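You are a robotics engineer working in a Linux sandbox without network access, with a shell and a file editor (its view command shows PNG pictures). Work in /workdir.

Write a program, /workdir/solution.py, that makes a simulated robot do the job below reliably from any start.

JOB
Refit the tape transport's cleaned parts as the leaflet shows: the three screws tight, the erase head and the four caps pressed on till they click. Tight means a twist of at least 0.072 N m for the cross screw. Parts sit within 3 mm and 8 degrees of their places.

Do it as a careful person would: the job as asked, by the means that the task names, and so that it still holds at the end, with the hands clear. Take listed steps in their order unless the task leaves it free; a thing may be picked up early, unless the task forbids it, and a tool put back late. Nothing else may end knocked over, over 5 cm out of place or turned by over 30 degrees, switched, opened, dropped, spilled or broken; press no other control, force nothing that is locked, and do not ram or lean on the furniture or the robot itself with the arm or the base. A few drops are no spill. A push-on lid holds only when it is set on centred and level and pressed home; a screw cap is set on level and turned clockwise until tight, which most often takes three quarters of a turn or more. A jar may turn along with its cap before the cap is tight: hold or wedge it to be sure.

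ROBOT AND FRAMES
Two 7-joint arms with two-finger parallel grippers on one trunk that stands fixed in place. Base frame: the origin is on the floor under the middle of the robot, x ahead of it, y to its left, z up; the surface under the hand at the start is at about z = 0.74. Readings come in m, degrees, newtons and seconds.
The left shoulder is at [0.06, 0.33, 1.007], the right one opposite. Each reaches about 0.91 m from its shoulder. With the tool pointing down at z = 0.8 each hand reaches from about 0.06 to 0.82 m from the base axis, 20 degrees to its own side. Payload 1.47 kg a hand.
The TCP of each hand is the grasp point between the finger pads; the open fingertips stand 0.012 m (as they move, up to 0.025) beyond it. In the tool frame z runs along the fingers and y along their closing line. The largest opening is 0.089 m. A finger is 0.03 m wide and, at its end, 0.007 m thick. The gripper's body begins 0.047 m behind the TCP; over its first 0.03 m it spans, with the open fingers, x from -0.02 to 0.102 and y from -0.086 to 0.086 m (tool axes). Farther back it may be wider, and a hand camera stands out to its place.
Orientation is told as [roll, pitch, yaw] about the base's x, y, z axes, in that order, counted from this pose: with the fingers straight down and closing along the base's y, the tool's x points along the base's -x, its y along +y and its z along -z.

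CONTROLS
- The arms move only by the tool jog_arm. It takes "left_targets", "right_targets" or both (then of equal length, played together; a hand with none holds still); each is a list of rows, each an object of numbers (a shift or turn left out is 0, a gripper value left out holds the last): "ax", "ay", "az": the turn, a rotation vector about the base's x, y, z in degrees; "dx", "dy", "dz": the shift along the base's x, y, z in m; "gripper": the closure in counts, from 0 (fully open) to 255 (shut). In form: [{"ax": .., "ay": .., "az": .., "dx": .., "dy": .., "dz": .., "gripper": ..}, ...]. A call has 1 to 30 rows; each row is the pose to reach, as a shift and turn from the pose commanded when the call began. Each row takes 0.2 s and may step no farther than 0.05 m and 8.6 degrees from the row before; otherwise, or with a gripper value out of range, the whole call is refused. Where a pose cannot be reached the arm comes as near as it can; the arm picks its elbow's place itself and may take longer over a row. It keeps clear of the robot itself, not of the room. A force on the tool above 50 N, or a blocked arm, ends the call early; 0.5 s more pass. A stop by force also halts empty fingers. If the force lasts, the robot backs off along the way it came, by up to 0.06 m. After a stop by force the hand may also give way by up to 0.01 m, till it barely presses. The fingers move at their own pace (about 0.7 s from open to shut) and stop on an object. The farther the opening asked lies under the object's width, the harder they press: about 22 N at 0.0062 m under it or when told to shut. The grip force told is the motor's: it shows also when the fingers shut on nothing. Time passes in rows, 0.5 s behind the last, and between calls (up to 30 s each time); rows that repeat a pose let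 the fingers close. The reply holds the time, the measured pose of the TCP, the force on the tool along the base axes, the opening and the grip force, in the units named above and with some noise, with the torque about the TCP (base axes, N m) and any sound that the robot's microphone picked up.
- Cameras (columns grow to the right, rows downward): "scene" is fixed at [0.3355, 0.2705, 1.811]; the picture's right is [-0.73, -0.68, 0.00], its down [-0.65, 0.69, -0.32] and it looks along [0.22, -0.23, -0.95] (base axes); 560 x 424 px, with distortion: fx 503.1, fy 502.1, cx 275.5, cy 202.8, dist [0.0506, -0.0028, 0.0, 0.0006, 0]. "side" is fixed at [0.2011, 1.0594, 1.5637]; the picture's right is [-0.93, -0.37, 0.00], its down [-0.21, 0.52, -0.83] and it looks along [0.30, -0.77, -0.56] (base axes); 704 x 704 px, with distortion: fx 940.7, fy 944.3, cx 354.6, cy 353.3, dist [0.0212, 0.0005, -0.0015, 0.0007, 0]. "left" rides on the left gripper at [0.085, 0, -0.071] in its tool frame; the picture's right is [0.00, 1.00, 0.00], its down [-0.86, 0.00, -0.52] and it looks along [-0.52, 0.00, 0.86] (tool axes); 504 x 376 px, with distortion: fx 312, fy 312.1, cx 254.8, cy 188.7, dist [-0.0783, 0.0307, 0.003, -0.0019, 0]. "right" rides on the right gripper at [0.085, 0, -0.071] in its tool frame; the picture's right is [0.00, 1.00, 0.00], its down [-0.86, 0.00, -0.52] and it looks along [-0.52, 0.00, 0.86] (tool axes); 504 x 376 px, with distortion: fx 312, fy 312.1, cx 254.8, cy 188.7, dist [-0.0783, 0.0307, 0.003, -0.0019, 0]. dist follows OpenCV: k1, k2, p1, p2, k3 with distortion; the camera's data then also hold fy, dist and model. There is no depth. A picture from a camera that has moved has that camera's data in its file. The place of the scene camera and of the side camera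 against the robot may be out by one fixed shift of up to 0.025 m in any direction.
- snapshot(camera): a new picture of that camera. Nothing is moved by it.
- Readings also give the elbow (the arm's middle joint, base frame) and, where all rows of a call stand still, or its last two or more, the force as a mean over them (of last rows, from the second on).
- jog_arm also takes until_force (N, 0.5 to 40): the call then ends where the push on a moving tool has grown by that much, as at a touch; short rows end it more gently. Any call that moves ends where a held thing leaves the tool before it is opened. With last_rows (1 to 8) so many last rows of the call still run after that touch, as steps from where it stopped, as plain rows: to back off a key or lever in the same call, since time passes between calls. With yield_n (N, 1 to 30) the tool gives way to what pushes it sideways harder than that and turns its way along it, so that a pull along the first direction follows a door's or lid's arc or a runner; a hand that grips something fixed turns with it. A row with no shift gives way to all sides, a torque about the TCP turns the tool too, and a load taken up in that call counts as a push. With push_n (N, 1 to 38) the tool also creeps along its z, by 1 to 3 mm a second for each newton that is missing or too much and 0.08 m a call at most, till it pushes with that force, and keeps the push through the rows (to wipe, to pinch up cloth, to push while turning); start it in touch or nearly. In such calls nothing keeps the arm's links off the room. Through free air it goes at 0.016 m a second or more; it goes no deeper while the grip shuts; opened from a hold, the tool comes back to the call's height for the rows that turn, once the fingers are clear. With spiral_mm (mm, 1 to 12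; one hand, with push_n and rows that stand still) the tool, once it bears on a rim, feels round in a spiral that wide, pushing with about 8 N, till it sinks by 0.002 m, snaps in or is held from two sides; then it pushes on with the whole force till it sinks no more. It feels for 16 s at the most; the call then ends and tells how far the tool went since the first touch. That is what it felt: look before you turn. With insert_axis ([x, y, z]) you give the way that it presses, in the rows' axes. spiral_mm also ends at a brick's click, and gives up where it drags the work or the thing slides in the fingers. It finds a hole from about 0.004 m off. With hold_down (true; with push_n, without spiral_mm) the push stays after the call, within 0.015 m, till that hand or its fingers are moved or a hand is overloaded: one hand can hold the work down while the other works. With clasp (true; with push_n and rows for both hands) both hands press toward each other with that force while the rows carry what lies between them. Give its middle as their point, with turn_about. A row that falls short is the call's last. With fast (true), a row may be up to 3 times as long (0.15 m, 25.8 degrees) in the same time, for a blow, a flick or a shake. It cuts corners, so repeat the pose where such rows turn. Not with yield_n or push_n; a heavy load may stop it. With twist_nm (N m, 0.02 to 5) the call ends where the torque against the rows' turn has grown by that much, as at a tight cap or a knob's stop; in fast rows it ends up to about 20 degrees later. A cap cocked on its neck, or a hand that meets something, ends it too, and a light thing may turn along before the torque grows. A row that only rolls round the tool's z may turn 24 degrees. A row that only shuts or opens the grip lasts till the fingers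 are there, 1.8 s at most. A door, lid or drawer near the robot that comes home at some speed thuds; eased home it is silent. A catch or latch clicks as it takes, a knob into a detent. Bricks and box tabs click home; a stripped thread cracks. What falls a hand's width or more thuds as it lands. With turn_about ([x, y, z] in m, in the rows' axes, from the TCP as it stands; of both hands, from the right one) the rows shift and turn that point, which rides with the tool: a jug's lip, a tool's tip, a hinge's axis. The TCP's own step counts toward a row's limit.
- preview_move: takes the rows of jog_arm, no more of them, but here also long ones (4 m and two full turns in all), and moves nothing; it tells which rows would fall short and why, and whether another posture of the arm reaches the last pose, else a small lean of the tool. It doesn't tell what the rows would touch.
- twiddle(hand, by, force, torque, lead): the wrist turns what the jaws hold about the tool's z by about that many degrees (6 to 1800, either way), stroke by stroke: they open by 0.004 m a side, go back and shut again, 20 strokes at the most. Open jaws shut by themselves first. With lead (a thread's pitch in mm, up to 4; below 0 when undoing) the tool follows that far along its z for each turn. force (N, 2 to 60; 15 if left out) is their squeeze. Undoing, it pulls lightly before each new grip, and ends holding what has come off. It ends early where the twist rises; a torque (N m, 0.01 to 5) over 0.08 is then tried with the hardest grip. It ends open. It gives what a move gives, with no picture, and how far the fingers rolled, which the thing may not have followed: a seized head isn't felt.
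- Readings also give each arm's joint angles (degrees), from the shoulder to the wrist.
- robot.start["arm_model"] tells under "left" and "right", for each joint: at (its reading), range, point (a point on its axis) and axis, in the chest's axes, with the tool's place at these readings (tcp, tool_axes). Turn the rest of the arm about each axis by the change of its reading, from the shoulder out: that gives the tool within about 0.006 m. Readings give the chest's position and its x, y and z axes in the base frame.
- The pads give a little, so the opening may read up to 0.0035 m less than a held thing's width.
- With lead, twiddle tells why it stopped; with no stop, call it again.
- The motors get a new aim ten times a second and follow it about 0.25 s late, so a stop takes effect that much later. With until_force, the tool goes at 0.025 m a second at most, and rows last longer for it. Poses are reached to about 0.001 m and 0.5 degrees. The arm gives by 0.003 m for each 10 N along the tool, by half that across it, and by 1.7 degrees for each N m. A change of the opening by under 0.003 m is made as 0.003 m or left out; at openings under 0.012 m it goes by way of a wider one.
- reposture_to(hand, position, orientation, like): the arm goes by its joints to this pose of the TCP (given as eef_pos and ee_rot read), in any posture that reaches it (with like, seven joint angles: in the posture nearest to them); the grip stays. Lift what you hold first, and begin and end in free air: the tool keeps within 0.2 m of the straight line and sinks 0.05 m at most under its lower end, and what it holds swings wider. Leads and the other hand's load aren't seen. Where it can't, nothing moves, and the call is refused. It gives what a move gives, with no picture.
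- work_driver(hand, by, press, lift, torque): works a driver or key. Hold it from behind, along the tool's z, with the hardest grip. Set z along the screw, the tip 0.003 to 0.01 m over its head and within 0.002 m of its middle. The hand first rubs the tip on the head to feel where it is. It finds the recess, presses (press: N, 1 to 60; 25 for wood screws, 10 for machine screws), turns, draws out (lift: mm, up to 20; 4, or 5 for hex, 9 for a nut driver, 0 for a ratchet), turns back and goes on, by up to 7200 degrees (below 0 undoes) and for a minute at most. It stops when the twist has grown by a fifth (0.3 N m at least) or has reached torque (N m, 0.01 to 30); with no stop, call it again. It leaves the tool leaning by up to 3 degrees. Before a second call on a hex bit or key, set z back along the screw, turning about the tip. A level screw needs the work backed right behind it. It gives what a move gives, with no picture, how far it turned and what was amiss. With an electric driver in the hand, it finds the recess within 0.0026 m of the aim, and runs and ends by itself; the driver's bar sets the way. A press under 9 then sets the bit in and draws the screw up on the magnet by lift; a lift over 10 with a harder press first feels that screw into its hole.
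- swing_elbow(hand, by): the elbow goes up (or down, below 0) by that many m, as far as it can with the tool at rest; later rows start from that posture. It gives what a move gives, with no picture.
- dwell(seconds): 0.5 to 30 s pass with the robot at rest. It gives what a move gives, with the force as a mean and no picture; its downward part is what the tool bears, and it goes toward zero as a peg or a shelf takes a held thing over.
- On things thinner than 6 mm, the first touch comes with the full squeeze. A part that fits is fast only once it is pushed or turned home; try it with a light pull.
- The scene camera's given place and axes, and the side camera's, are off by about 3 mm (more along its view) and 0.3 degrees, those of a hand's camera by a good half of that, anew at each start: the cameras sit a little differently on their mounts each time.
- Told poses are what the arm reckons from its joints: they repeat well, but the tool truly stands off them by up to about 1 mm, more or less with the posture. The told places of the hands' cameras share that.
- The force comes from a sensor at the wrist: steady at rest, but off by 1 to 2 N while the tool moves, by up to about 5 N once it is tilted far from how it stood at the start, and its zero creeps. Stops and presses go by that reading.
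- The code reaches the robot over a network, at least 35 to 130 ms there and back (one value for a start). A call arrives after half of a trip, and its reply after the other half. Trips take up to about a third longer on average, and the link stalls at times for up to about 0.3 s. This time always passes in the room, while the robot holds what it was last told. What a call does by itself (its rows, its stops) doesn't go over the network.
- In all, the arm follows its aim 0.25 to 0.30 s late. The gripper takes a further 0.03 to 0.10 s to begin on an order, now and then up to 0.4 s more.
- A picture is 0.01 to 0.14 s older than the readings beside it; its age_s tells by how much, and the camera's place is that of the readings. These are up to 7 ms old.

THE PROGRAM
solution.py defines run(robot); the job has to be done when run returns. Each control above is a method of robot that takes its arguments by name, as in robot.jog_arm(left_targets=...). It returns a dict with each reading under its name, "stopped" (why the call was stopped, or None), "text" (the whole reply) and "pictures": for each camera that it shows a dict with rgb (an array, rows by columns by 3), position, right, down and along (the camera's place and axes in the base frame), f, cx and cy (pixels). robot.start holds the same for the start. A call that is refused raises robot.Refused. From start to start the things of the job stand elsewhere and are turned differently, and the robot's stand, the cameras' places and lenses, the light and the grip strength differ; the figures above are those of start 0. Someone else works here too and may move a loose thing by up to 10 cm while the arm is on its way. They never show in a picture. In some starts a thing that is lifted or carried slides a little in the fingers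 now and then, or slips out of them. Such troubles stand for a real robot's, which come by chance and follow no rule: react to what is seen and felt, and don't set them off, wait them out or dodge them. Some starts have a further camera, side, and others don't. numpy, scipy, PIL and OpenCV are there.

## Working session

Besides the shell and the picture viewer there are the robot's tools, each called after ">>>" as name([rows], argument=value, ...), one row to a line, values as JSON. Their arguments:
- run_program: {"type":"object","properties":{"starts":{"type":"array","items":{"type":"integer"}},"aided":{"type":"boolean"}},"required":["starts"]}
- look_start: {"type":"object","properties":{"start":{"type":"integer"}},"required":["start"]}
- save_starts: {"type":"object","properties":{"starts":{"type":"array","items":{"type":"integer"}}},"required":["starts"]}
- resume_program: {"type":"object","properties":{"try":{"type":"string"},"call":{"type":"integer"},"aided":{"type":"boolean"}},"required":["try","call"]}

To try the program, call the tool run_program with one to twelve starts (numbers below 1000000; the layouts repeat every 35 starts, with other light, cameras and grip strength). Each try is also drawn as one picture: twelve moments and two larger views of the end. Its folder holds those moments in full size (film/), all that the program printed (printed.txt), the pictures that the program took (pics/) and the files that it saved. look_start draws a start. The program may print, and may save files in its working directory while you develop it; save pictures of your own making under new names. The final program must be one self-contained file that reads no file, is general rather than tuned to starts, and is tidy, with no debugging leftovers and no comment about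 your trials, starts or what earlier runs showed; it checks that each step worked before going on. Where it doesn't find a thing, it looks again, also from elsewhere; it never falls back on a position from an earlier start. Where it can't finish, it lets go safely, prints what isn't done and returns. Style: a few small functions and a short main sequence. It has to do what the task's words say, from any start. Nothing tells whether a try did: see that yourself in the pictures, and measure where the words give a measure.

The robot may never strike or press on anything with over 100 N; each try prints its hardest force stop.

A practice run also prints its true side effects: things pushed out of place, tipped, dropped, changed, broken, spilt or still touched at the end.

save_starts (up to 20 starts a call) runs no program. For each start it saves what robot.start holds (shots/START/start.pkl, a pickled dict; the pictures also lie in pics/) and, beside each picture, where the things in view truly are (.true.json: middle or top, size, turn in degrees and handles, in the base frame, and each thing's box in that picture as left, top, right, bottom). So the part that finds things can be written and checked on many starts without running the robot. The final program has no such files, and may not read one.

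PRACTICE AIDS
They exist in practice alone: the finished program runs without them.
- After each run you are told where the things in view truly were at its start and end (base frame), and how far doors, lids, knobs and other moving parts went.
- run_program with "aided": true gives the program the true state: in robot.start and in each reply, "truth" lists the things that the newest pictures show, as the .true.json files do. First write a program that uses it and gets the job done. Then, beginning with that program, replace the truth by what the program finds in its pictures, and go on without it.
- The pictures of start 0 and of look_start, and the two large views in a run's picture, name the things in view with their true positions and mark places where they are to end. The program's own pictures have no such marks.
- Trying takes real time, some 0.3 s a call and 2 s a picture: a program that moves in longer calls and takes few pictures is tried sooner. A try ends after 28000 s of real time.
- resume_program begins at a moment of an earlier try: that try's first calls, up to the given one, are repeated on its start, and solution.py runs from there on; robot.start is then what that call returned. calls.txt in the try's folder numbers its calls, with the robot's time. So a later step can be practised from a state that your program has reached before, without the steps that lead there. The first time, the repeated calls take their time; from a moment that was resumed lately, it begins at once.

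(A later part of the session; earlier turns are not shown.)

```bash
cd /workdir; ls; ls src tools fit; wc -l src/*.py
```

```text
ex1.py
ex10.py
ex11.py
ex12.py
ex2.py
ex3.py
ex4.py
ex5.py
ex6.py
ex7.py
ex8.py
ex9.py
exarm.py
exdrv.py
exlib.py
exscrew.py
exturn.py
exwork.py
fit
m1.py
mk.sh
pics
runs
shots
solution.py
src
start0
tools
v
fit:
ch.pkl
ch.py
ch2.pkl
ch2.py
ch3.py
col.py
det.py
drv.py
fing.py
mat.py
mat2.py
parts.py

src:
00_head.py
10_shapes.py
15_models.py
20_view.py
22_colour.py
25_kinds.py
27_bench.py
30_arm.py

tools:
base.py
bundle.py
dev.py
ld.py
mont.py
mos.py
rel.py
sh.py
tab.py
   71 src/00_head.py
  111 src/10_shapes.py
   64 src/15_models.py
   96 src/20_view.py
   39 src/22_colour.py
   69 src/25_kinds.py
  223 src/27_bench.py
   97 src/30_arm.py
  770 total
```

```bash
cd /workdir; cat src/00_head.py src/10_shapes.py src/15_models.py
```

```text
"""Refits the cleaned parts of a tape transport in the order of its leaflet."""
import functools
import itertools

import cv2
import numpy as np
from scipy.spatial.transform import Rotation

MM = 0.001
X, Y, Z = np.eye(3)


class Trouble(Exception):
    """A step did not work out; the message says what was seen or felt."""


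# ---------------------------------------------------------------- poses

def turn(axis, degrees):
    """The pose that only turns about an axis."""
    out = np.eye(4)
    out[:3, :3] = Rotation.from_rotvec(np.asarray(axis, float) * degrees, degrees=True).as_matrix()
    return out


def shift(vector):
    """The pose that only shifts."""
    out = np.eye(4)
    out[:3, 3] = vector
    return out


def at(x, y, z):
    """A shift given in mm."""
    return shift(np.array([x, y, z]) * MM)


def apply(pose, points):
    """Points carried by one pose or by each of many."""
    moved_points = np.atleast_2d(points) @ np.swapaxes(pose[..., :3, :3], -1, -2) + pose[..., None, :3, 3]
    return moved_points[..., 0, :] if np.ndim(points) == 1 else moved_points


def inverse(pose):
    return np.linalg.inv(pose)


def unit(vectors):
    return vectors / np.maximum(np.linalg.norm(vectors, axis=-1, keepdims=True), 1e-12)


def difference(start, goal):
    """Shift and rotation vector (radians), both in base axes, that lead from one pose to another."""
    spin = Rotation.from_matrix(goal[:3, :3] @ start[:3, :3].T).as_rotvec()
    return np.r_[goal[:3, 3] - start[:3, 3], spin]


def moved(pose, step):
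    """The pose after a step as difference() gives it."""
    out = shift(pose[:3, 3] + step[:3])
    out[:3, :3] = Rotation.from_rotvec(step[3:]).as_matrix() @ pose[:3, :3]
    return out


def dot(a, b):
    return (a * b).sum(-1)


def angle(a, b):
    """Degrees between two directions."""
    return np.degrees(np.arccos(np.clip(dot(unit(a), unit(b)), -1, 1)))

# ---------------------------------------------------------------- shapes (sizes in mm)

WHITE, BLACK, STEEL, SILVER, BRASS, RED, BLUE, GREEN, ORANGE, PLATE = range(1, 11)


def prism(outline, z0, z1, side=0, top=None, taper=1.0):
    """A convex solid over an anticlockwise outline: its faces as (corners, colour)."""
    outline = np.array(outline, float)
    middle = outline.mean(0)
    low = np.c_[outline, np.full(len(outline), z0)] * MM
    high = np.c_[middle + taper * (outline - middle), np.full(len(outline), z1)] * MM
    walls = [(np.array([low[i - 1], low[i], high[i], high[i - 1]]), side) for i in range(len(low))]
    return [(low[::-1], top or side), (high, top or side)] + walls


def rod(x, y, radius, z0, z1, side=0, top=None, taper=1.0):
    around = np.linspace(0, 2 * np.pi, 36 if radius > 12 else 20, endpoint=False)
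    radius = radius * (1 + around[1] ** 2 / 12)
    return prism(np.c_[x + radius * np.cos(around), y + radius * np.sin(around)], z0, z1, side, top, taper)


def block(x, y, width, depth, z0, z1, side=0, top=None, rounding=0):
    signs = np.array([[1, 1], [-1, 1], [-1, -1], [1, -1]])
    bends = np.radians(np.arange(4)[:, None] * 90 + (np.linspace(0, 90, 4) if rounding else [0]))
    corners = (signs * [width / 2 - rounding, depth / 2 - rounding])[:, None]
    outline = corners + rounding * np.stack([np.cos(bends), np.sin(bends)], -1)
    return prism(outline.reshape(-1, 2) + [x, y], z0, z1, side, top)


def lathe(colour, *profile):
    """Solids for a turned body through (z, radius) stations."""
    return [rod(0, 0, r0, z0, z1, colour, taper=r1 / r0) for (z0, r0), (z1, r1) in zip(profile, profile[1:])]


def placed(pose, solids):
    return [[(apply(pose, corners), colour) for corners, colour in solid] for solid in solids]


def face_points(corners, gap):
    """Points spread over a convex face, about a gap apart."""
    middle = corners.mean(0)
    along = unit(corners[1] - corners[0])
    axes = np.array([along, np.cross(unit(np.cross(along, corners[2] - corners[1])), along)])
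    flat = (corners - middle) @ axes.T
    low, size = flat.min(0), np.ptp(flat, axis=0)
    counts = np.maximum(1, np.round(size / gap)).astype(int)
    grid = low + (np.indices(counts).reshape(2, -1).T + 0.5) * size / counts
    sides, arms = np.roll(flat, -1, 0) - flat, grid[:, None] - flat
    inside = (sides[:, 0] * arms[..., 1] - sides[:, 1] * arms[..., 0] >= 0).all(1)
    return middle + grid[inside] @ axes, np.prod(size / counts)


class Shape:
    """A thing made of convex solids, with points on its edges and on its skin."""

    def __init__(self, solids, gap=1.5, smooth=False):
        self.solids = solids
        self.starts = np.cumsum([0] + [len(solid) for solid in solids[:-1]])
        faces = [face for solid in solids for face in solid]
        self.normals = unit(np.array([np.cross(c[1] - c[0], c[2] - c[1]) for c, _ in faces]))
        self.offsets = np.array([normal @ c[0] for normal, (c, _) in zip(self.normals, faces)])
        self.corners = np.vstack([c for c, _ in faces])
        self.middle = (self.corners.min(0) + self.corners.max(0)) / 2
        self.radius = np.linalg.norm(self.corners - self.middle, axis=1).max()
        self.gap = gap * MM
        self.find_edges(self.gap, smooth)
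        self.spread_skin(faces, np.clip(self.radius / 9, MM, 0.004 if smooth else 1))
        self.feet = np.vstack([self.edge_points, self.skin_points])
        self.feet = self.feet[::1 + len(self.feet) // 300]

    def spread_skin(self, faces, gap):
        rows = []
        for normal, (corners, colour) in zip(self.normals, faces):
            points, area = face_points(corners, gap) if colour else ([], 0)
            rows += [[*point, *normal * area, colour] for point in points]
        rows = np.reshape(rows, (-1, 7))
        rows = rows[self.distance(rows[:, :3] + 2e-5 * unit(rows[:, 3:6])) > 0]
        self.skin_points, self.skin_areas, self.skin_colours = rows[:, :3], rows[:, 3:6], rows[:, 6].astype(int)

    def find_edges(self, gap, smooth):
        rows = []
        for start, solid in zip(self.starts, self.solids):
            count = len(solid) - 2
            for i, (wall, _) in enumerate(solid[2:]):
                for a, b, other in ((0, 1, 0), (2, 3, 1), (1, 2, 2 + (i + 1) % count))[2 * smooth:]:
                    steps = int(round(np.linalg.norm(wall[b] - wall[a]) / gap)) or int(other < 2)
                    rows += [[*(wall[a] + (wall[b] - wall[a]) * (k + 0.5) / steps), *unit(wall[b] - wall[a]),
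                              start + 2 + i, start + other] for k in range(steps)]
        rows = np.array(rows)
        self.edge_points, self.edge_ways, self.edge_faces = rows[:, :3], rows[:, 3:6], rows[:, 6:].astype(int)
        self.edge_sharp = np.prod(self.normals[self.edge_faces], axis=1).sum(1) < 0.85

    def distance(self, points):
        """How far points lie outside (at the least), or inside if below 0."""
        heights = points @ self.normals.T - self.offsets
        return np.maximum.reduceat(heights, self.starts, axis=1).min(1)

    def hides(self, eye, points):
        """Which points lie behind the shape, seen from the eye."""
        slope = (points - eye) @ self.normals.T
        reach = (self.offsets - self.normals @ eye) / np.where(slope == 0, 1e-12, slope)
        enter = np.maximum.reduceat(np.where(slope < 0, reach, 0), self.starts, axis=1)
        leave = np.minimum.reduceat(np.where(slope >= 0, reach, 1), self.starts, axis=1)
        return (enter + 0.002 < leave).any(1)

    def edges_seen(self, eye):
        """Indices of the edge points that show from the eye: creases and outlines."""
        front = (self.normals @ eye > self.offsets)[self.edge_faces]
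        shown = np.flatnonzero(np.where(self.edge_sharp, front.any(1), front[:, 0] != front[:, 1]))
        return shown[~self.hides(eye, self.edge_points[shown])]


def hole(x, y, radius, z):
    """The mouth of a hole in a level face."""
    return rod(x, y, radius, z - 0.05, z + 0.05)


def post(x, y, height, collar):
    return [rod(x, y, collar, -0.1, 0.55, BRASS), rod(x, y, 2.95, 0, height), rod(x, y, 2.95, height, height + 1.5, taper=0.5)]


def reel(colour):
    return Shape([rod(0, 0, 27, 0, 8.4, colour), rod(0, 0, 9.55, 1, 22, colour), hole(0, 0, 3.25, 22)])


def fingertip(opening):
    """How far the fingers' ends stand beyond the tool point."""
    return np.sqrt(0.055 ** 2 - (opening / 2 - 0.009) ** 2) - 0.030


def fingers(opening):
    finger = [block(0, 19.8, 29.3, 38, 0, 1.94, rounding=3.6), block(0, 20, 31.8, 40, 1.94, 6.9, rounding=3.9),
              block(0, 23.6, 15.6, 24, 5.9, 13.9)]
    root = shift([0, opening / 2, fingertip(opening)]) @ turn(X, -90)
    return Shape(placed(root, finger) + placed(turn(Z, 180) @ root, finger))


def palm(opening):
    """The room that the finger links and the gripper's body take."""
    half, knuckle = opening / MM / 2, fingertip(opening) / MM - 36
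    return Shape([block(0, 0, 38, 2 * half + 54, knuckle - 12, knuckle), block(0, 0, 42, 2 * half + 90, -47, knuckle - 12),
                  block(0, 0, 42, half + 130, -77, -47), block(0, 0, 76, half + 130, -150, -77)], 10)


WRIST = Shape([block(62, 0, 84, 28, -105, -47), block(62, 0, 84, 56, -105, -47), rod(0, 0, 52, -300, -150)], 12)
POSTS = {"supply": (-58, -47, 32.7, 8.23), "idler": (0, -47, 20.8, 8.23), "take-up": (58, -47, 32.7, 8.23),
         "left guide": (-72, 12, 25.2, 6.23), "middle guide": (28, 6, 25.2, 6.23), "right guide": (100, 62, 25.2, 6.23),
         "pinch": (99, 12, 28.6, 8.23)}
CHASSIS = Shape([block(0, 0, 238.8, 168.9, -3, 0, top=PLATE), block(0, 0, 60, 40, -31.6, -2),
                 *(solid for place in POSTS.values() for solid in post(*place)),
                 rod(84.6, 16, 2.9, 0, 25), rod(-20, 42, 28.9, 0, 16, top=SILVER), rod(-20, 42, 4.9, 15, 32.3),
                 hole(-38, 42, 2.44, 16), hole(-2, 42, 2.44, 16), block(48, 58, 48, 18, 0, 6), rod(31, 58, 2.5, 5, 13),
                 hole(64, 58, 2.42, 6), block(-95, 56, 24, 18, 0, 10, BLACK), block(-95, 56, 14.5, 8.5, 9.95, 10.05),
                 *(hole(i * 110.1, j * 76.6, 2.8, 0) for i in (-1, 1) for j in (-1, 1))], 2)
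DRUM = Shape([rod(0, 0, 29, 0, 12, top=SILVER), hole(0, 0, 5.4, 12), hole(-18, 0, 2.9, 12), hole(18, 0, 2.9, 12),
              block(0, 17, 16.3, 12.3, 11, 12.3, top=GREEN), block(0, -17, 16.3, 12.3, 11, 12.3, top=GREEN)])
AUDIO = Shape([block(0, 0, 46, 16, 0, 12, BRASS, rounding=3), block(-3, 0, 17, 15, 1, 32, BRASS),
               hole(-17, 0, 2.75, 12), hole(16, 0, 2.75, 12)], 1)
ERASE = Shape([block(0, 0, 14, 8, 1, 11, STEEL), block(0, 0, 17.6, 13.6, 10, 32, ORANGE, rounding=1.5)], 1)
GUIDE = Shape([rod(0, 0, 8, 0, 2.1, WHITE), rod(0, 0, 6.8, 1, 21, WHITE), rod(0, 0, 8, 19.9, 22, WHITE),
               hole(0, 0, 3.26, 22), hole(0, 0, 3.26, 0)], 1)
WASHER = Shape([rod(0, 0, 11, 0, 2, RED), hole(0, 0, 3.55, 2)], 1)
IDLER = Shape([rod(0, 0, 16, 1, 11, BLACK), rod(0, 0, 12, 0, 12, BRASS), hole(0, 0, 3.22, 12)])
PINCH = Shape([rod(0, 0, 10.45, 1, 19, BLACK), rod(0, 0, 5.3, 0, 20, BRASS), hole(0, 0, 3.2, 20), hole(0, 0, 3.2, 0)], 1)
CAP = Shape([rod(0, 0, 6.85, 0, 11, BLUE), hole(0, 0, 3, 0)], 1)
SCREW = Shape([rod(0, 0, 2.1, 0, 17, STEEL), rod(0, 0, 4.2, 16, 19.3, STEEL)], 0.7)
DRIVER = Shape(lathe(STEEL, (0, 0.6), (4.5, 2.5), (100, 2.5))
               + lathe(RED, (100, 6), (101.5, 9.8), (105, 13), (111, 13.3), (122, 12))
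               + lathe(BLACK, (122, 12), (135, 14.1), (148, 16), (182, 16.3))
               + lathe(RED, (182, 16.3), (194, 16.4), (199, 14.2), (202.5, 8.5), (204, 2)), smooth=True)
MAT = Shape([block(0, 0, 279.4, 859.6, -8, 0)], 8)
HOLDERS = Shape([block(84.5, -370, 16, 100, 0, 9), block(84.5, -270, 18, 24, 0, 10),
                 *(block(x, -280, 4, 200, 0, 3.8) for x in (-114.5, -66.5)),
                 *(block(-11, y, 30, 9, 0, 7) for y in (190, 250)), *(rod(-99, y, 2.5, 0, 7) for y in (180, 240, 300))], 2)
```

```bash
cd /workdir; cat src/20_view.py src/22_colour.py src/25_kinds.py src/27_bench.py
```

```text
# ---------------------------------------------------------------- seeing

class View:
    """A picture, the place of its camera, and what stands in the camera's way as (shape, pose)."""

    def __init__(self, picture, pose, screens=()):
        self.pose = pose
        self.eye = self.pose[:3, 3]
        self.lens = np.array([[picture["f"], 0, picture["cx"]], [0, picture["fy"], picture["cy"]], [0, 0, 1]])
        self.dist = np.array(picture["dist"], float)
        self.image = cv2.GaussianBlur(picture["rgb"].astype(np.float32), (0, 0), 0.6)
        self.screens = list(screens)

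    def project(self, points):
        local = (points - self.eye) @ self.pose[:3, :3]
        flat = np.clip(local[..., :2] / np.maximum(local[..., 2:], 1e-3), -1.5, 1.5)
        x, y = flat[..., 0], flat[..., 1]
        k1, k2, p1, p2 = self.dist[:4]
        r2 = x * x + y * y
        gain = 1 + k1 * r2 + k2 * r2 * r2 + 2 * p1 * y + 2 * p2 * x
        return np.stack([x * gain + p2 * r2, y * gain + p1 * r2], -1) * self.lens[[0, 1], [0, 1]] + self.lens[:2, 2]

    def on_plane(self, pixels, height):
        """Where the rays through pixels meet a level plane."""
        flat = cv2.undistortPoints(np.reshape(pixels, (-1, 1, 2)).astype(float), self.lens, self.dist)[:, 0]
        rays = np.c_[flat, np.ones(len(flat))] @ self.pose[:3, :3].T
        return self.eye + rays * (height - self.eye[2]) / np.minimum(rays[:, 2:], -1e-3)

    def shows(self, points, border=3):
        """Which points lie in the picture and behind none of the screens."""
        pixels = self.project(points)
        free = ((pixels > border) & (pixels < np.array(self.image.shape[1::-1]) - 1 - border)).all(1)
        for shape, pose in self.screens:
            if free.any():
                back = inverse(pose)
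                free[free] = ~shape.hides(apply(back, self.eye), apply(back, points[free]))
        return free


def sample(image, pixels):
    pixels = pixels.astype(np.float32)
    return cv2.remap(image, pixels[..., 0], pixels[..., 1], cv2.INTER_LINEAR, borderMode=cv2.BORDER_REPLICATE)


def match_edges(view, shape, pose, spread):
    """For each edge point in sight: index, normal in the picture, pixels to the likeliest edge, its strength."""
    index = shape.edges_seen(apply(inverse(pose), view.eye))
    index = index[view.shows(apply(pose, shape.edge_points[index]))]
    if not len(index):
        return index, np.zeros((0, 2)), np.zeros(0), np.zeros(0)
    pixels = view.project(apply(pose, shape.edge_points[index]))
    way = unit(view.project(apply(pose, shape.edge_points[index] + MM * shape.edge_ways[index])) - pixels)
    normal = way[:, ::-1] * [1, -1]
    steps = np.arange(-np.ceil(2.5 * spread) - 1, np.ceil(2.5 * spread) + 1.1, 0.5)
    line = pixels[:, None] + steps[:, None] * normal[:, None]
    colours = sum(sample(view.image, line + side * way[:, None]) for side in (-0.7, 0, 0.7)) / 3
    change = np.linalg.norm(colours[:, 2:] - colours[:, :-2], axis=2)
    before, here, after, steps = change[:, :-2], change[:, 1:-1], change[:, 2:], steps[2:-2]
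    strength = here / (here + 4 + 0.12 * colours[:, 2:-2].mean(2))
    merit = strength ** 2 * ((here >= before) & (here >= after)) * np.exp(-0.5 * (steps / spread) ** 2)
    best = np.arange(len(index)), merit.argmax(1)
    refined = 0.25 * (after - before)[best] / np.maximum((2 * here - before - after)[best], 1e-3)
    return index, normal, steps[best[1]] + np.clip(refined, -0.25, 0.25), strength[best] * (merit[best] > 0)


def fit(shape, pose, views, slack, spreads=(4, 3, 2, 1.5, 1, 1)):
    """Moves a shape till its edges lie on those in the views; slack is the 6 x 6 leeway of the first guess.

    Gives the pose and, for each edge point in sight, how well it agrees, from 0 to 1."""
    start = pose = pose @ shift(shape.middle)
    home, stiffness = shift(-shape.middle), np.linalg.inv(slack @ slack.T)
    for spread in spreads:
        rows, gaps, strengths = [], [], []
        for view in views:
            index, normal, gap, strength = match_edges(view, shape, pose @ home, spread)
            points = shape.edge_points[index] - shape.middle
            nudged = view.project(np.array([apply(moved(pose, 1e-5 * step), points) for step in np.eye(7, 6)]))
            rows.append(((nudged[:6] - nudged[6]) * normal).sum(2).T / 1e-5)
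            gaps.append(gap)
            strengths.append(strength)
        rows, gaps, strengths = np.vstack(rows), np.concatenate(gaps), np.concatenate(strengths)
        if len(gaps) < 8:
            return start @ home, np.zeros(1)
        step, pull = np.zeros(6), stiffness @ difference(pose, start)
        for _ in range(4):
            weights = strengths ** 2 / (1 + ((gaps - rows @ step) / (0.5 * spread)) ** 2) / spread ** 2
            step = np.linalg.solve((rows.T * weights) @ rows + stiffness, (rows.T * weights) @ gaps + pull)
        pose = moved(pose, step)
    return pose @ home, strengths * np.exp(-0.5 * ((gaps - rows @ step) / 0.7) ** 2)


def leeway(millimetres, degrees, axes=np.eye(3)):
    """The slack of fit(): how far a guess may be off along and about the given axes."""
    sizes = np.r_[np.ones(3) * millimetres * MM, np.radians(np.ones(3) * degrees)]
    return np.kron(np.eye(2), axes[:3, :3]) * sizes


# Log red/green, log blue/green and log green, each against the mat in the same light: mean and spread.
WOOD = np.array([0.39, -0.205, 0.38])
TINTS = {WHITE: ((0.20, 0.06, 0.55), (0.05, 0.07, 0.35)), BLACK: ((0.19, 0.10, -0.60), (0.06, 0.10, 0.45)),
         STEEL: ((0.22, 0.03, -0.10), (0.08, 0.11, 0.60)), SILVER: ((0.14, 0.20, 0.75), (0.04, 0.07, 0.40)),
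         BRASS: ((0.37, -0.72, 0.35), (0.09, 0.24, 0.55)), RED: ((0.93, -0.09, -0.35), (0.14, 0.09, 0.35)),
         BLUE: ((-0.24, 0.48, 0.00), (0.15, 0.14, 0.50)), GREEN: ((-0.05, -0.05, 0.30), (0.10, 0.12, 0.25)),
         ORANGE: ((0.75, -0.28, 0.00), (0.13, 0.14, 0.45)), PLATE: ((0.19, 0.00, 0.65), (0.025, 0.035, 0.35))}


def tints(view):
    """Each pixel's colour against that of the mat, with the camera's cast and soft shadows taken out."""
    logs = np.log(view.image + 8)
    tint = np.dstack([logs[..., 0] - logs[..., 1] + 0.11, logs[..., 2] - logs[..., 1] + 0.28, logs[..., 1]])
    for tolerance in (0.14, 0.07):
        rest = tint - (tint[..., :1] > WOOD[0] / 2) * WOOD
        bare = (np.linalg.norm(rest[..., :2], axis=2) < tolerance) & (view.image[..., 1] > 35)
        if bare.any():
            tint[..., :2] -= np.median(rest[bare][::7, :2], axis=0)
    level = np.median(rest[bare][::7, 2]) if bare.any() else 4.4
    light, share = (cv2.GaussianBlur(np.float32(bare * value), (0, 0), 9) for value in (rest[..., 2] - level, 1))
    tint[..., 2] -= level + light / (share + 0.03)
    return tint


def likelihood(tint, mean, spread):
    return -0.5 * (((tint - np.float32(mean)) / np.float32(spread)) ** 2).sum(2) - np.log(np.prod(spread))


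def colour_odds(view, on_plate):
    """For each colour, a picture of the log odds that a pixel shows it and not the bare ground."""
    tint = tints(view)
    blend = np.clip(tint[..., :2] @ WOOD[:2] / (WOOD[:2] @ WOOD[:2]), 0, 1)[..., None]
    ground = likelihood(tint, blend * WOOD, (0.032, 0.035, 0.2)) - 3 * np.sin(np.pi * blend[..., 0])
    ground = np.where(on_plate, likelihood(tint, *TINTS[PLATE]), ground)
    ground = np.logaddexp(ground, likelihood(tint, (0.2, -0.15, -0.6), (0.2, 0.13, 0.6)) - 2.5)
    odds = [ground] + [likelihood(tint, *TINTS[colour]) for colour in sorted(TINTS)]
    return np.clip(np.array(odds) - np.maximum(ground, np.max(odds, axis=0) - 4), -2.5, 3).astype(np.float32)


# ---------------------------------------------------------------- the parts and how they can be held

UPRIGHT, UPSIDE_DOWN, ON_SIDE, ON_FACE = np.eye(4), turn(X, 180), turn(Y, 90), turn(X, 90)
PAD_SPOTS = [(0, 11), (0, 7), (0, 4), (0, 2)] + [(side * x, depth) for side in (-1, 1) for x, depth in ((7, 5), (12, 3.9))]


class Kind:
    """A sort of part: the ways it may lie, the turns that leave it the same, and its holds.

    A hold is the pose of the spot between the pads, with y along their closing line, and the width there in mm."""

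    def __init__(self, name, shape, count, holds, rests=(UPRIGHT,), fold=24, reversible=False):
        self.name, self.shape, self.count, self.holds, self.rests, self.fold = name, shape, count, holds, rests, fold
        flips = [UPRIGHT, shift(shape.middle) @ turn(Y, 180) @ shift(-shape.middle)][:1 + reversible]
        self.turns = np.array([turn(Z, 360 * i / fold) @ flip for i in range(fold) for flip in flips])

    def yaws(self, rest):
        """Directions from which to start looking for it, lying in a given way."""
        return [0] if self.fold > 2 and abs(rest[2, 2]) > 0.9 else range(0, 360, 90)

    def grips(self):
        """Poses of the part in the tool's frame, with the width and a cost for each."""
        rows = []
        for rank, (hold, width) in enumerate(self.holds):
            jaws, body = fingers(width * MM + 0.002), palm(width * MM)
            for pitch, (x, depth) in itertools.product(np.arange(0, 360, 7.5), PAD_SPOTS):
                grip = at(x, 0, fingertip(width * MM) / MM - depth) @ turn(Y, pitch) @ inverse(hold)
                points = apply(grip, self.shape.edge_points[::3])
                if jaws.distance(points).min() > 0.3 * MM and body.distance(points).min() > 0:
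                    rows.append((grip, width * MM, abs(x) / 20 + 2 / depth + rank / 2 / len(self.holds)))
        return [np.array(column) for column in zip(*rows)]


def crosswise(spot, *widths):
    """Holds across a block, each way round."""
    return [(spot @ turn(Z, 90 * i), widths[i % 2]) for i in range(4)]


TRANSPORT = Kind("chassis", CHASSIS, 1, [(at(-20, 42, 8) @ turn(Z, yaw), 57.5) for yaw in range(0, 360, 30)], fold=1)
SCREWDRIVER = Kind("screwdriver", DRIVER, 1, [], [turn(Y, 86.8)], fold=1)
HEAD_DRUM = Kind("head drum", DRUM, 1, [(at(0, 0, 7) @ turn(Z, yaw), 57.5) for yaw in range(0, 180, 15)], fold=2)
TAKE_UP_REEL = Kind("take-up reel", reel(WHITE), 1, [(at(0, 0, 17), 19.1)])
SUPPLY_REEL = Kind("supply reel", reel(BLACK), 1, [(at(0, 0, 17), 19.1)])
AUDIO_HEAD = Kind("audio head", AUDIO, 1, crosswise(at(-3, 0, 25), 15.5, 17), [UPRIGHT, ON_FACE, inverse(ON_FACE)], fold=1)
IDLER_WHEEL = Kind("idler wheel", IDLER, 1, [(at(0, 0, 7), 32)], reversible=True)
THRUST_WASHER = Kind("thrust washer", WASHER, 2, [(at(0, 0, 1.4), 22)])
ERASE_HEAD = Kind("erase head", ERASE, 1, crosswise(at(0, 0, 23), 13.6, 17.6)[:2],
                  [turn(X, 90), ON_SIDE, UPSIDE_DOWN], fold=2)
RETAINING_CAP = Kind("retaining cap", CAP, 4, [(at(0, 0, 7), 13.7), (at(0, 0, 4), 13.7)], [UPRIGHT, UPSIDE_DOWN, ON_SIDE])
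PINCH_ROLLER = Kind("pinch roller", PINCH, 1, [(at(0, 0, 13), 20.9)], [UPRIGHT, ON_SIDE], reversible=True)
GUIDE_ROLLER = Kind("guide roller", GUIDE, 3, [(at(0, 0, 12), 16), (at(0, 0, 19), 16)], [UPRIGHT, ON_SIDE], reversible=True)
CROSS_SCREW = Kind("screw", SCREW, 3, [(at(0, 0, 17.7), 8.4), (at(0, 0, 9.7) @ turn(Z, 90) @ ON_FACE, 19.3)],
                   [turn(Y, 82.5), UPSIDE_DOWN])
LOOSE_KINDS = [SCREWDRIVER, HEAD_DRUM, TAKE_UP_REEL, SUPPLY_REEL, AUDIO_HEAD, IDLER_WHEEL, THRUST_WASHER, ERASE_HEAD,
               RETAINING_CAP, PINCH_ROLLER, GUIDE_ROLLER, CROSS_SCREW]


class Thing:
    """One part and where it was last seen."""

    def __init__(self, kind, pose, merit=0.0):
        self.kind, self.shape, self.pose, self.merit = kind, kind.shape, pose, merit

    @property
    def middle(self):
        return apply(self.pose, self.shape.middle)


# ---------------------------------------------------------------- the bench

TABLE_TOP, MAT_TOP, PLATE_TOP = 0.74, 0.7479, 0.7795


class Relief:
    """The heights of all that stands on the table, on a 1 mm grid."""
    CORNER, SIZE = np.array([0.15, -0.95]), (1000, 1800)

    def __init__(self, heights):
        self.heights = heights

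    def cells(self, points):
        return np.clip(np.rint((points[..., :2] - self.CORNER) / MM).astype(np.int32), 0, np.array(self.SIZE, np.int32) - 1)

    def under(self, points):
        cells = self.cells(points)
        return self.heights[cells[..., 0], cells[..., 1]]

    def clearance(self, points):
        """How far the lowest of the points stays above it."""
        return (points[..., 2] - self.under(points)).min(-1)

    def widened(self, radius):
        disc = cv2.getStructuringElement(cv2.MORPH_ELLIPSE, (2 * abs(radius) + 1,) * 2)
        return Relief((cv2.dilate if radius > 0 else cv2.erode)(self.heights, disc))

    def plus(self, items):
        """The relief with more (shape, pose) standing on it."""
        heights = self.heights.copy()
        faces = [corners for shape, pose in items for solid in placed(pose, shape.solids) for corners, _ in solid]
        for corners in faces:
            normal = unit(np.cross(corners[1] - corners[0], corners[2] - corners[1]))
            if normal[2] > 0.1:
                cells = self.cells(corners)
                low, high = cells.min(0), cells.max(0) + 1
                inside = cv2.fillConvexPoly(np.zeros(high - low, np.uint8), (cells - low)[:, ::-1].copy(), 1)
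                x, y = np.ogrid[low[0]:high[0], low[1]:high[1]]
                face = (normal @ corners[0] - normal[:2] @ self.CORNER - (normal[0] * x + normal[1] * y) * MM) / normal[2]
                patch = heights[low[0]:high[0], low[1]:high[1]]
                np.maximum(patch, inside * np.minimum(face, corners[:, 2].max()), out=patch)
        return Relief(heights)


def ground_grid(step, height):
    """Points all over the table, at one height."""
    return np.stack(np.broadcast_arrays(*np.ogrid[0.26:0.96:step, -0.76:0.68:step], height), -1)


def find_mat(views):
    grid = ground_grid(0.004, MAT_TOP)
    votes = np.zeros(grid.shape[:2], np.float32)
    for view in views:
        green = sample(tints(view), view.project(grid))[..., 0] < 0.1
        votes += view.shows(grid.reshape(-1, 3)).reshape(votes.shape) * np.where(green, 1, -1)
    cover = cv2.blur(votes, (215, 70), borderType=cv2.BORDER_CONSTANT)
    if cover.max() < 0.05:
        raise Trouble("the mat is not in sight")
    return fit_mat(shift(grid.reshape(-1, 3)[cover.argmax()]), views)


def fit_mat(guess, views):
    return fit(MAT, guess, views, leeway((8, 8, 0.05), (0.01, 0.01, 1)), (8, 5, 3, 2, 1.5, 1))[0]


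class Bench:
    """What is known of the table: the mat and its holders, the chassis, the loose parts and the fitted ones."""

    def __init__(self, mat):
        self.mat, self.chassis, self.loose, self.fitted = mat, None, [], {}
        x, y, _ = apply(inverse(mat), ground_grid_of_relief()).transpose(2, 0, 1)
        leaflet = np.where((y > 0.02) & (y < 0.47), TABLE_TOP + 1.76 * np.clip(x - 0.156, 0, 0.16), TABLE_TOP)
        room = np.where((y < -0.6) | (x > 0.42), 2, np.where(y > 0.63, 0.95, leaflet))
        self.bare = Relief(room.astype(np.float32)).plus([(MAT, mat), (HOLDERS, mat)])

    def assembly(self):
        """The chassis and the parts fitted to it, as (shape, pose)."""
        if self.chassis is None:
            return []
        return [(CHASSIS, self.chassis)] + [(part.shape, self.chassis @ part.pose) for part in self.fitted.values()]

    def others(self, but=None):
        return [(thing.shape, thing.pose) for thing in self.loose if thing is not but]

    def relief(self, but=None):
        return self.bare.plus(self.assembly() + self.others(but))

    def evidence(self, view):
        """The colour odds of a view, blanked where it shows the hand, known things or no table."""
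        size = view.image.shape[:2]
        pixels = np.indices(size).reshape(2, -1)[::-1].T
        floor = view.on_plane(pixels, TABLE_TOP)
        x, y, _ = apply(inverse(self.mat), floor).T
        blank = (x < -0.3) | (x > 0.33) | (y < -0.6) | (y > 0.6) | ((x > 0.157) & (y > 0.02) & (y < 0.47))
        on_plate, covers = np.zeros_like(blank), [(HOLDERS.solids, self.mat)]
        if self.chassis is not None:
            for height in np.linspace(MAT_TOP, PLATE_TOP, 4):
                point = view.eye + (floor - view.eye) * (height - view.eye[2]) / (TABLE_TOP - view.eye[2])
                beyond = (abs(apply(inverse(self.chassis), point)[:, :2]) - [0.12, 0.085]).max(1)
                blank |= beyond < 0.002
            on_plate = beyond < -0.002
            covers += [(CHASSIS.solids[2:], self.chassis)] + [(shape.solids, pose) for shape, pose in self.assembly()[1:]]
        odds = colour_odds(view, on_plate.reshape(size)) * (on_plate | ~blank).reshape(size)
        for solids, pose in covers + [(shape.solids, pose) for shape, pose in view.screens]:
            blank_out(odds, view, solids, pose)
        return odds


def ground_grid_of_relief():
    cells = np.indices(Relief.SIZE, np.float32).transpose(1, 2, 0)
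    return np.dstack([cells * MM + Relief.CORNER, np.zeros(Relief.SIZE)])


def blank_out(odds, view, solids, pose):
    cover = np.zeros(odds.shape[1:], np.uint8)
    for solid in solids:
        corners = apply(pose, np.vstack([solid[0][0], solid[1][0]]))
        if ((corners - view.eye) @ view.pose[:3, 2]).min() > 0.04:
            cv2.fillConvexPoly(cover, cv2.convexHull(np.int32(np.rint(view.project(corners)))), 1)
    odds[:, cv2.dilate(cover, np.ones((5, 5), np.uint8)) > 0] = 0


# ---------------------------------------------------------------- finding things

def colour_merit(shape, poses, seen):
    """For each pose, the log odds of the shape's colours summed over its skin in mm2, and the area in sight."""
    points = apply(poses, shape.skin_points)
    areas = shape.skin_areas @ poses[:, :3, :3].transpose(0, 2, 1) / MM ** 2
    merit, area = 0, 1e-6
    for view, odds in seen:
        column, row = np.moveaxis(np.rint(view.project(points)).astype(int), -1, 0)
        inside = (column >= 0) & (column < odds.shape[2]) & (row >= 0) & (row < odds.shape[1])
        values = odds[shape.skin_colours, row * inside, column * inside] * inside
        facing = np.maximum(dot(areas, unit(view.eye - points)), 0) * (values != 0)
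        merit, area = merit + (facing * values).sum(1), area + facing.sum(1)
    return merit, area


def laid(shape, rest, places, ground):
    """Poses of a shape that rests on the ground at places given as x, y, yaw and two tilts."""
    poses = np.tile(np.eye(4), (len(places), 1, 1))
    poses[:, :3, :3] = Rotation.from_euler("zxy", places[:, 2:], degrees=True).as_matrix() @ rest[:3, :3]
    poses[:, :2, 3] = places[:, :2] - (poses[:, :3, :3] @ shape.middle)[:, :2]
    poses[:, 2, 3] = -ground.clearance(apply(poses, shape.feet))
    return poses


def recognise(kind, spot, seen, ground):
    """The likeliest way in which a part lies near a spot, or None if it is not there."""
    shape, chance, best = kind.shape, np.random.default_rng(0), None
    seen = sorted((pair for pair in seen if pair[0].shows(spot[None], -10)[0]), key=lambda pair: np.linalg.norm(pair[0].eye - spot))
    views = [view for view, _ in seen[:6 if kind is TRANSPORT else 3]]
    if not views:
        return None
    around = spot + chance.uniform(-1, 1, (300, 3)) * shape.radius
    uneven = kind is not TRANSPORT and np.ptp(ground.under(around)) > 0.002
    for rest in kind.rests:
        for yaw in kind.yaws(rest):
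            spread = np.array([0.004 + shape.radius / 4] * 2 + [30] + [11 * uneven] * 2)
            places = np.array([[*spot[:2], yaw, 0, 0]] * 12)
            for _ in range(7):
                places = np.vstack([places, np.repeat(places, 6, 0) + chance.normal(size=(72, 5)) * spread])
                poses = laid(shape, rest, places, ground)
                merit, area = colour_merit(shape, poses, seen[:len(views)])
                order = np.argsort(area.mean() * np.hypot(*places[:, 3:].T) / 150 - merit)[:12]
                places, spread = places[order], spread * 0.68
            if merit[order[0]] < 0.4 * area[order[0]]:
                continue
            flat = not uneven or np.ptp(ground.under(apply(poses[order[0]], shape.feet))) < 0.002
            pose = laid(shape, rest, places[:1] * [1, 1, 1, not flat, not flat], ground)[0]
            slack = leeway((2, 2, 0.2), (0.2, 0.2, 10)) if flat else leeway((2, 2, 1.5), 8)
            pose, agreement = fit(shape, pose, views, slack, (6, 4, 3, 2, 1, 1) if shape.radius > 0.05 else (3, 2, 1.5, 1))
            merit, area = (value[0] for value in colour_merit(shape, pose[None], seen[:len(views)]))
            total = (merit + 6 * shape.gap / MM * (agreement - 0.25).sum()) / len(views)
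            if agreement.mean() > 0.2 and merit > 0.4 * area and (best is None or total > best.merit):
                best = Thing(kind, pose, total)
                best.note = agreement.mean(), merit / area, flat  # dev
    return best


def hot_spots(kind, seen, ground, count):
    """Where the main colour of a part shows most."""
    shape, grid = kind.shape, ground_grid(0.002, 0.0)
    grid[..., 2] = np.minimum(ground.under(grid), PLATE_TOP) + (0.032 if kind is TRANSPORT else min(shape.radius / 2, 0.01))
    colour = np.bincount(shape.skin_colours, np.linalg.norm(shape.skin_areas, axis=1)).argmax()
    total, looks = np.zeros((2, *grid.shape[:2]), np.float32)
    for view, odds in seen:
        values = cv2.remap(odds[colour], *np.float32(view.project(grid)).transpose(2, 0, 1), cv2.INTER_NEAREST)
        total, looks = total + np.maximum(values, -1), looks + (values != 0)
    heat = cv2.GaussianBlur(total / np.maximum(looks, 1.5), (0, 0), min(shape.radius / 0.002 / 3, 8 + 20 * (kind is TRANSPORT)))
    for _ in range(count):
        spot = grid.reshape(-1, 3)[heat.argmax()]
        if heat.max() < 0.1:
            return
        heat[np.linalg.norm(grid[..., :2] - spot[:2], axis=2) < 1.1 * shape.radius] = 0
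        yield spot


def find_all(kind, count, seen, ground):
    """Up to so many parts of a kind; they are blanked out of what was seen."""
    candidates = [recognise(kind, spot, seen, ground) for spot in hot_spots(kind, seen, ground, 2 * count + 1)]
    found = []
    for thing in sorted(filter(None, candidates), key=lambda thing: -thing.merit):
        if len(found) < count and all(np.linalg.norm(thing.middle - other.middle) > 0.008 for other in found):
            found.append(thing)
            for view, odds in seen:
                blank_out(odds, view, thing.shape.solids, thing.pose)
    return found


def take_stock(bench, views):
    """Finds the chassis and all loose parts anew."""
    bench.chassis, bench.loose = None, []
    found = find_all(TRANSPORT, 1, [(view, bench.evidence(view)) for view in views], bench.bare)
    if not found:
        raise Trouble("the chassis is not in sight")
    bench.chassis = found[0].pose
    seen, ground = [(view, bench.evidence(view)) for view in views], bench.relief().widened(-1)
    for kind in LOOSE_KINDS:
        missing = kind.count - sum(part.kind is kind for part in bench.fitted.values())
        bench.loose += find_all(kind, missing, seen, ground) if missing else []
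```

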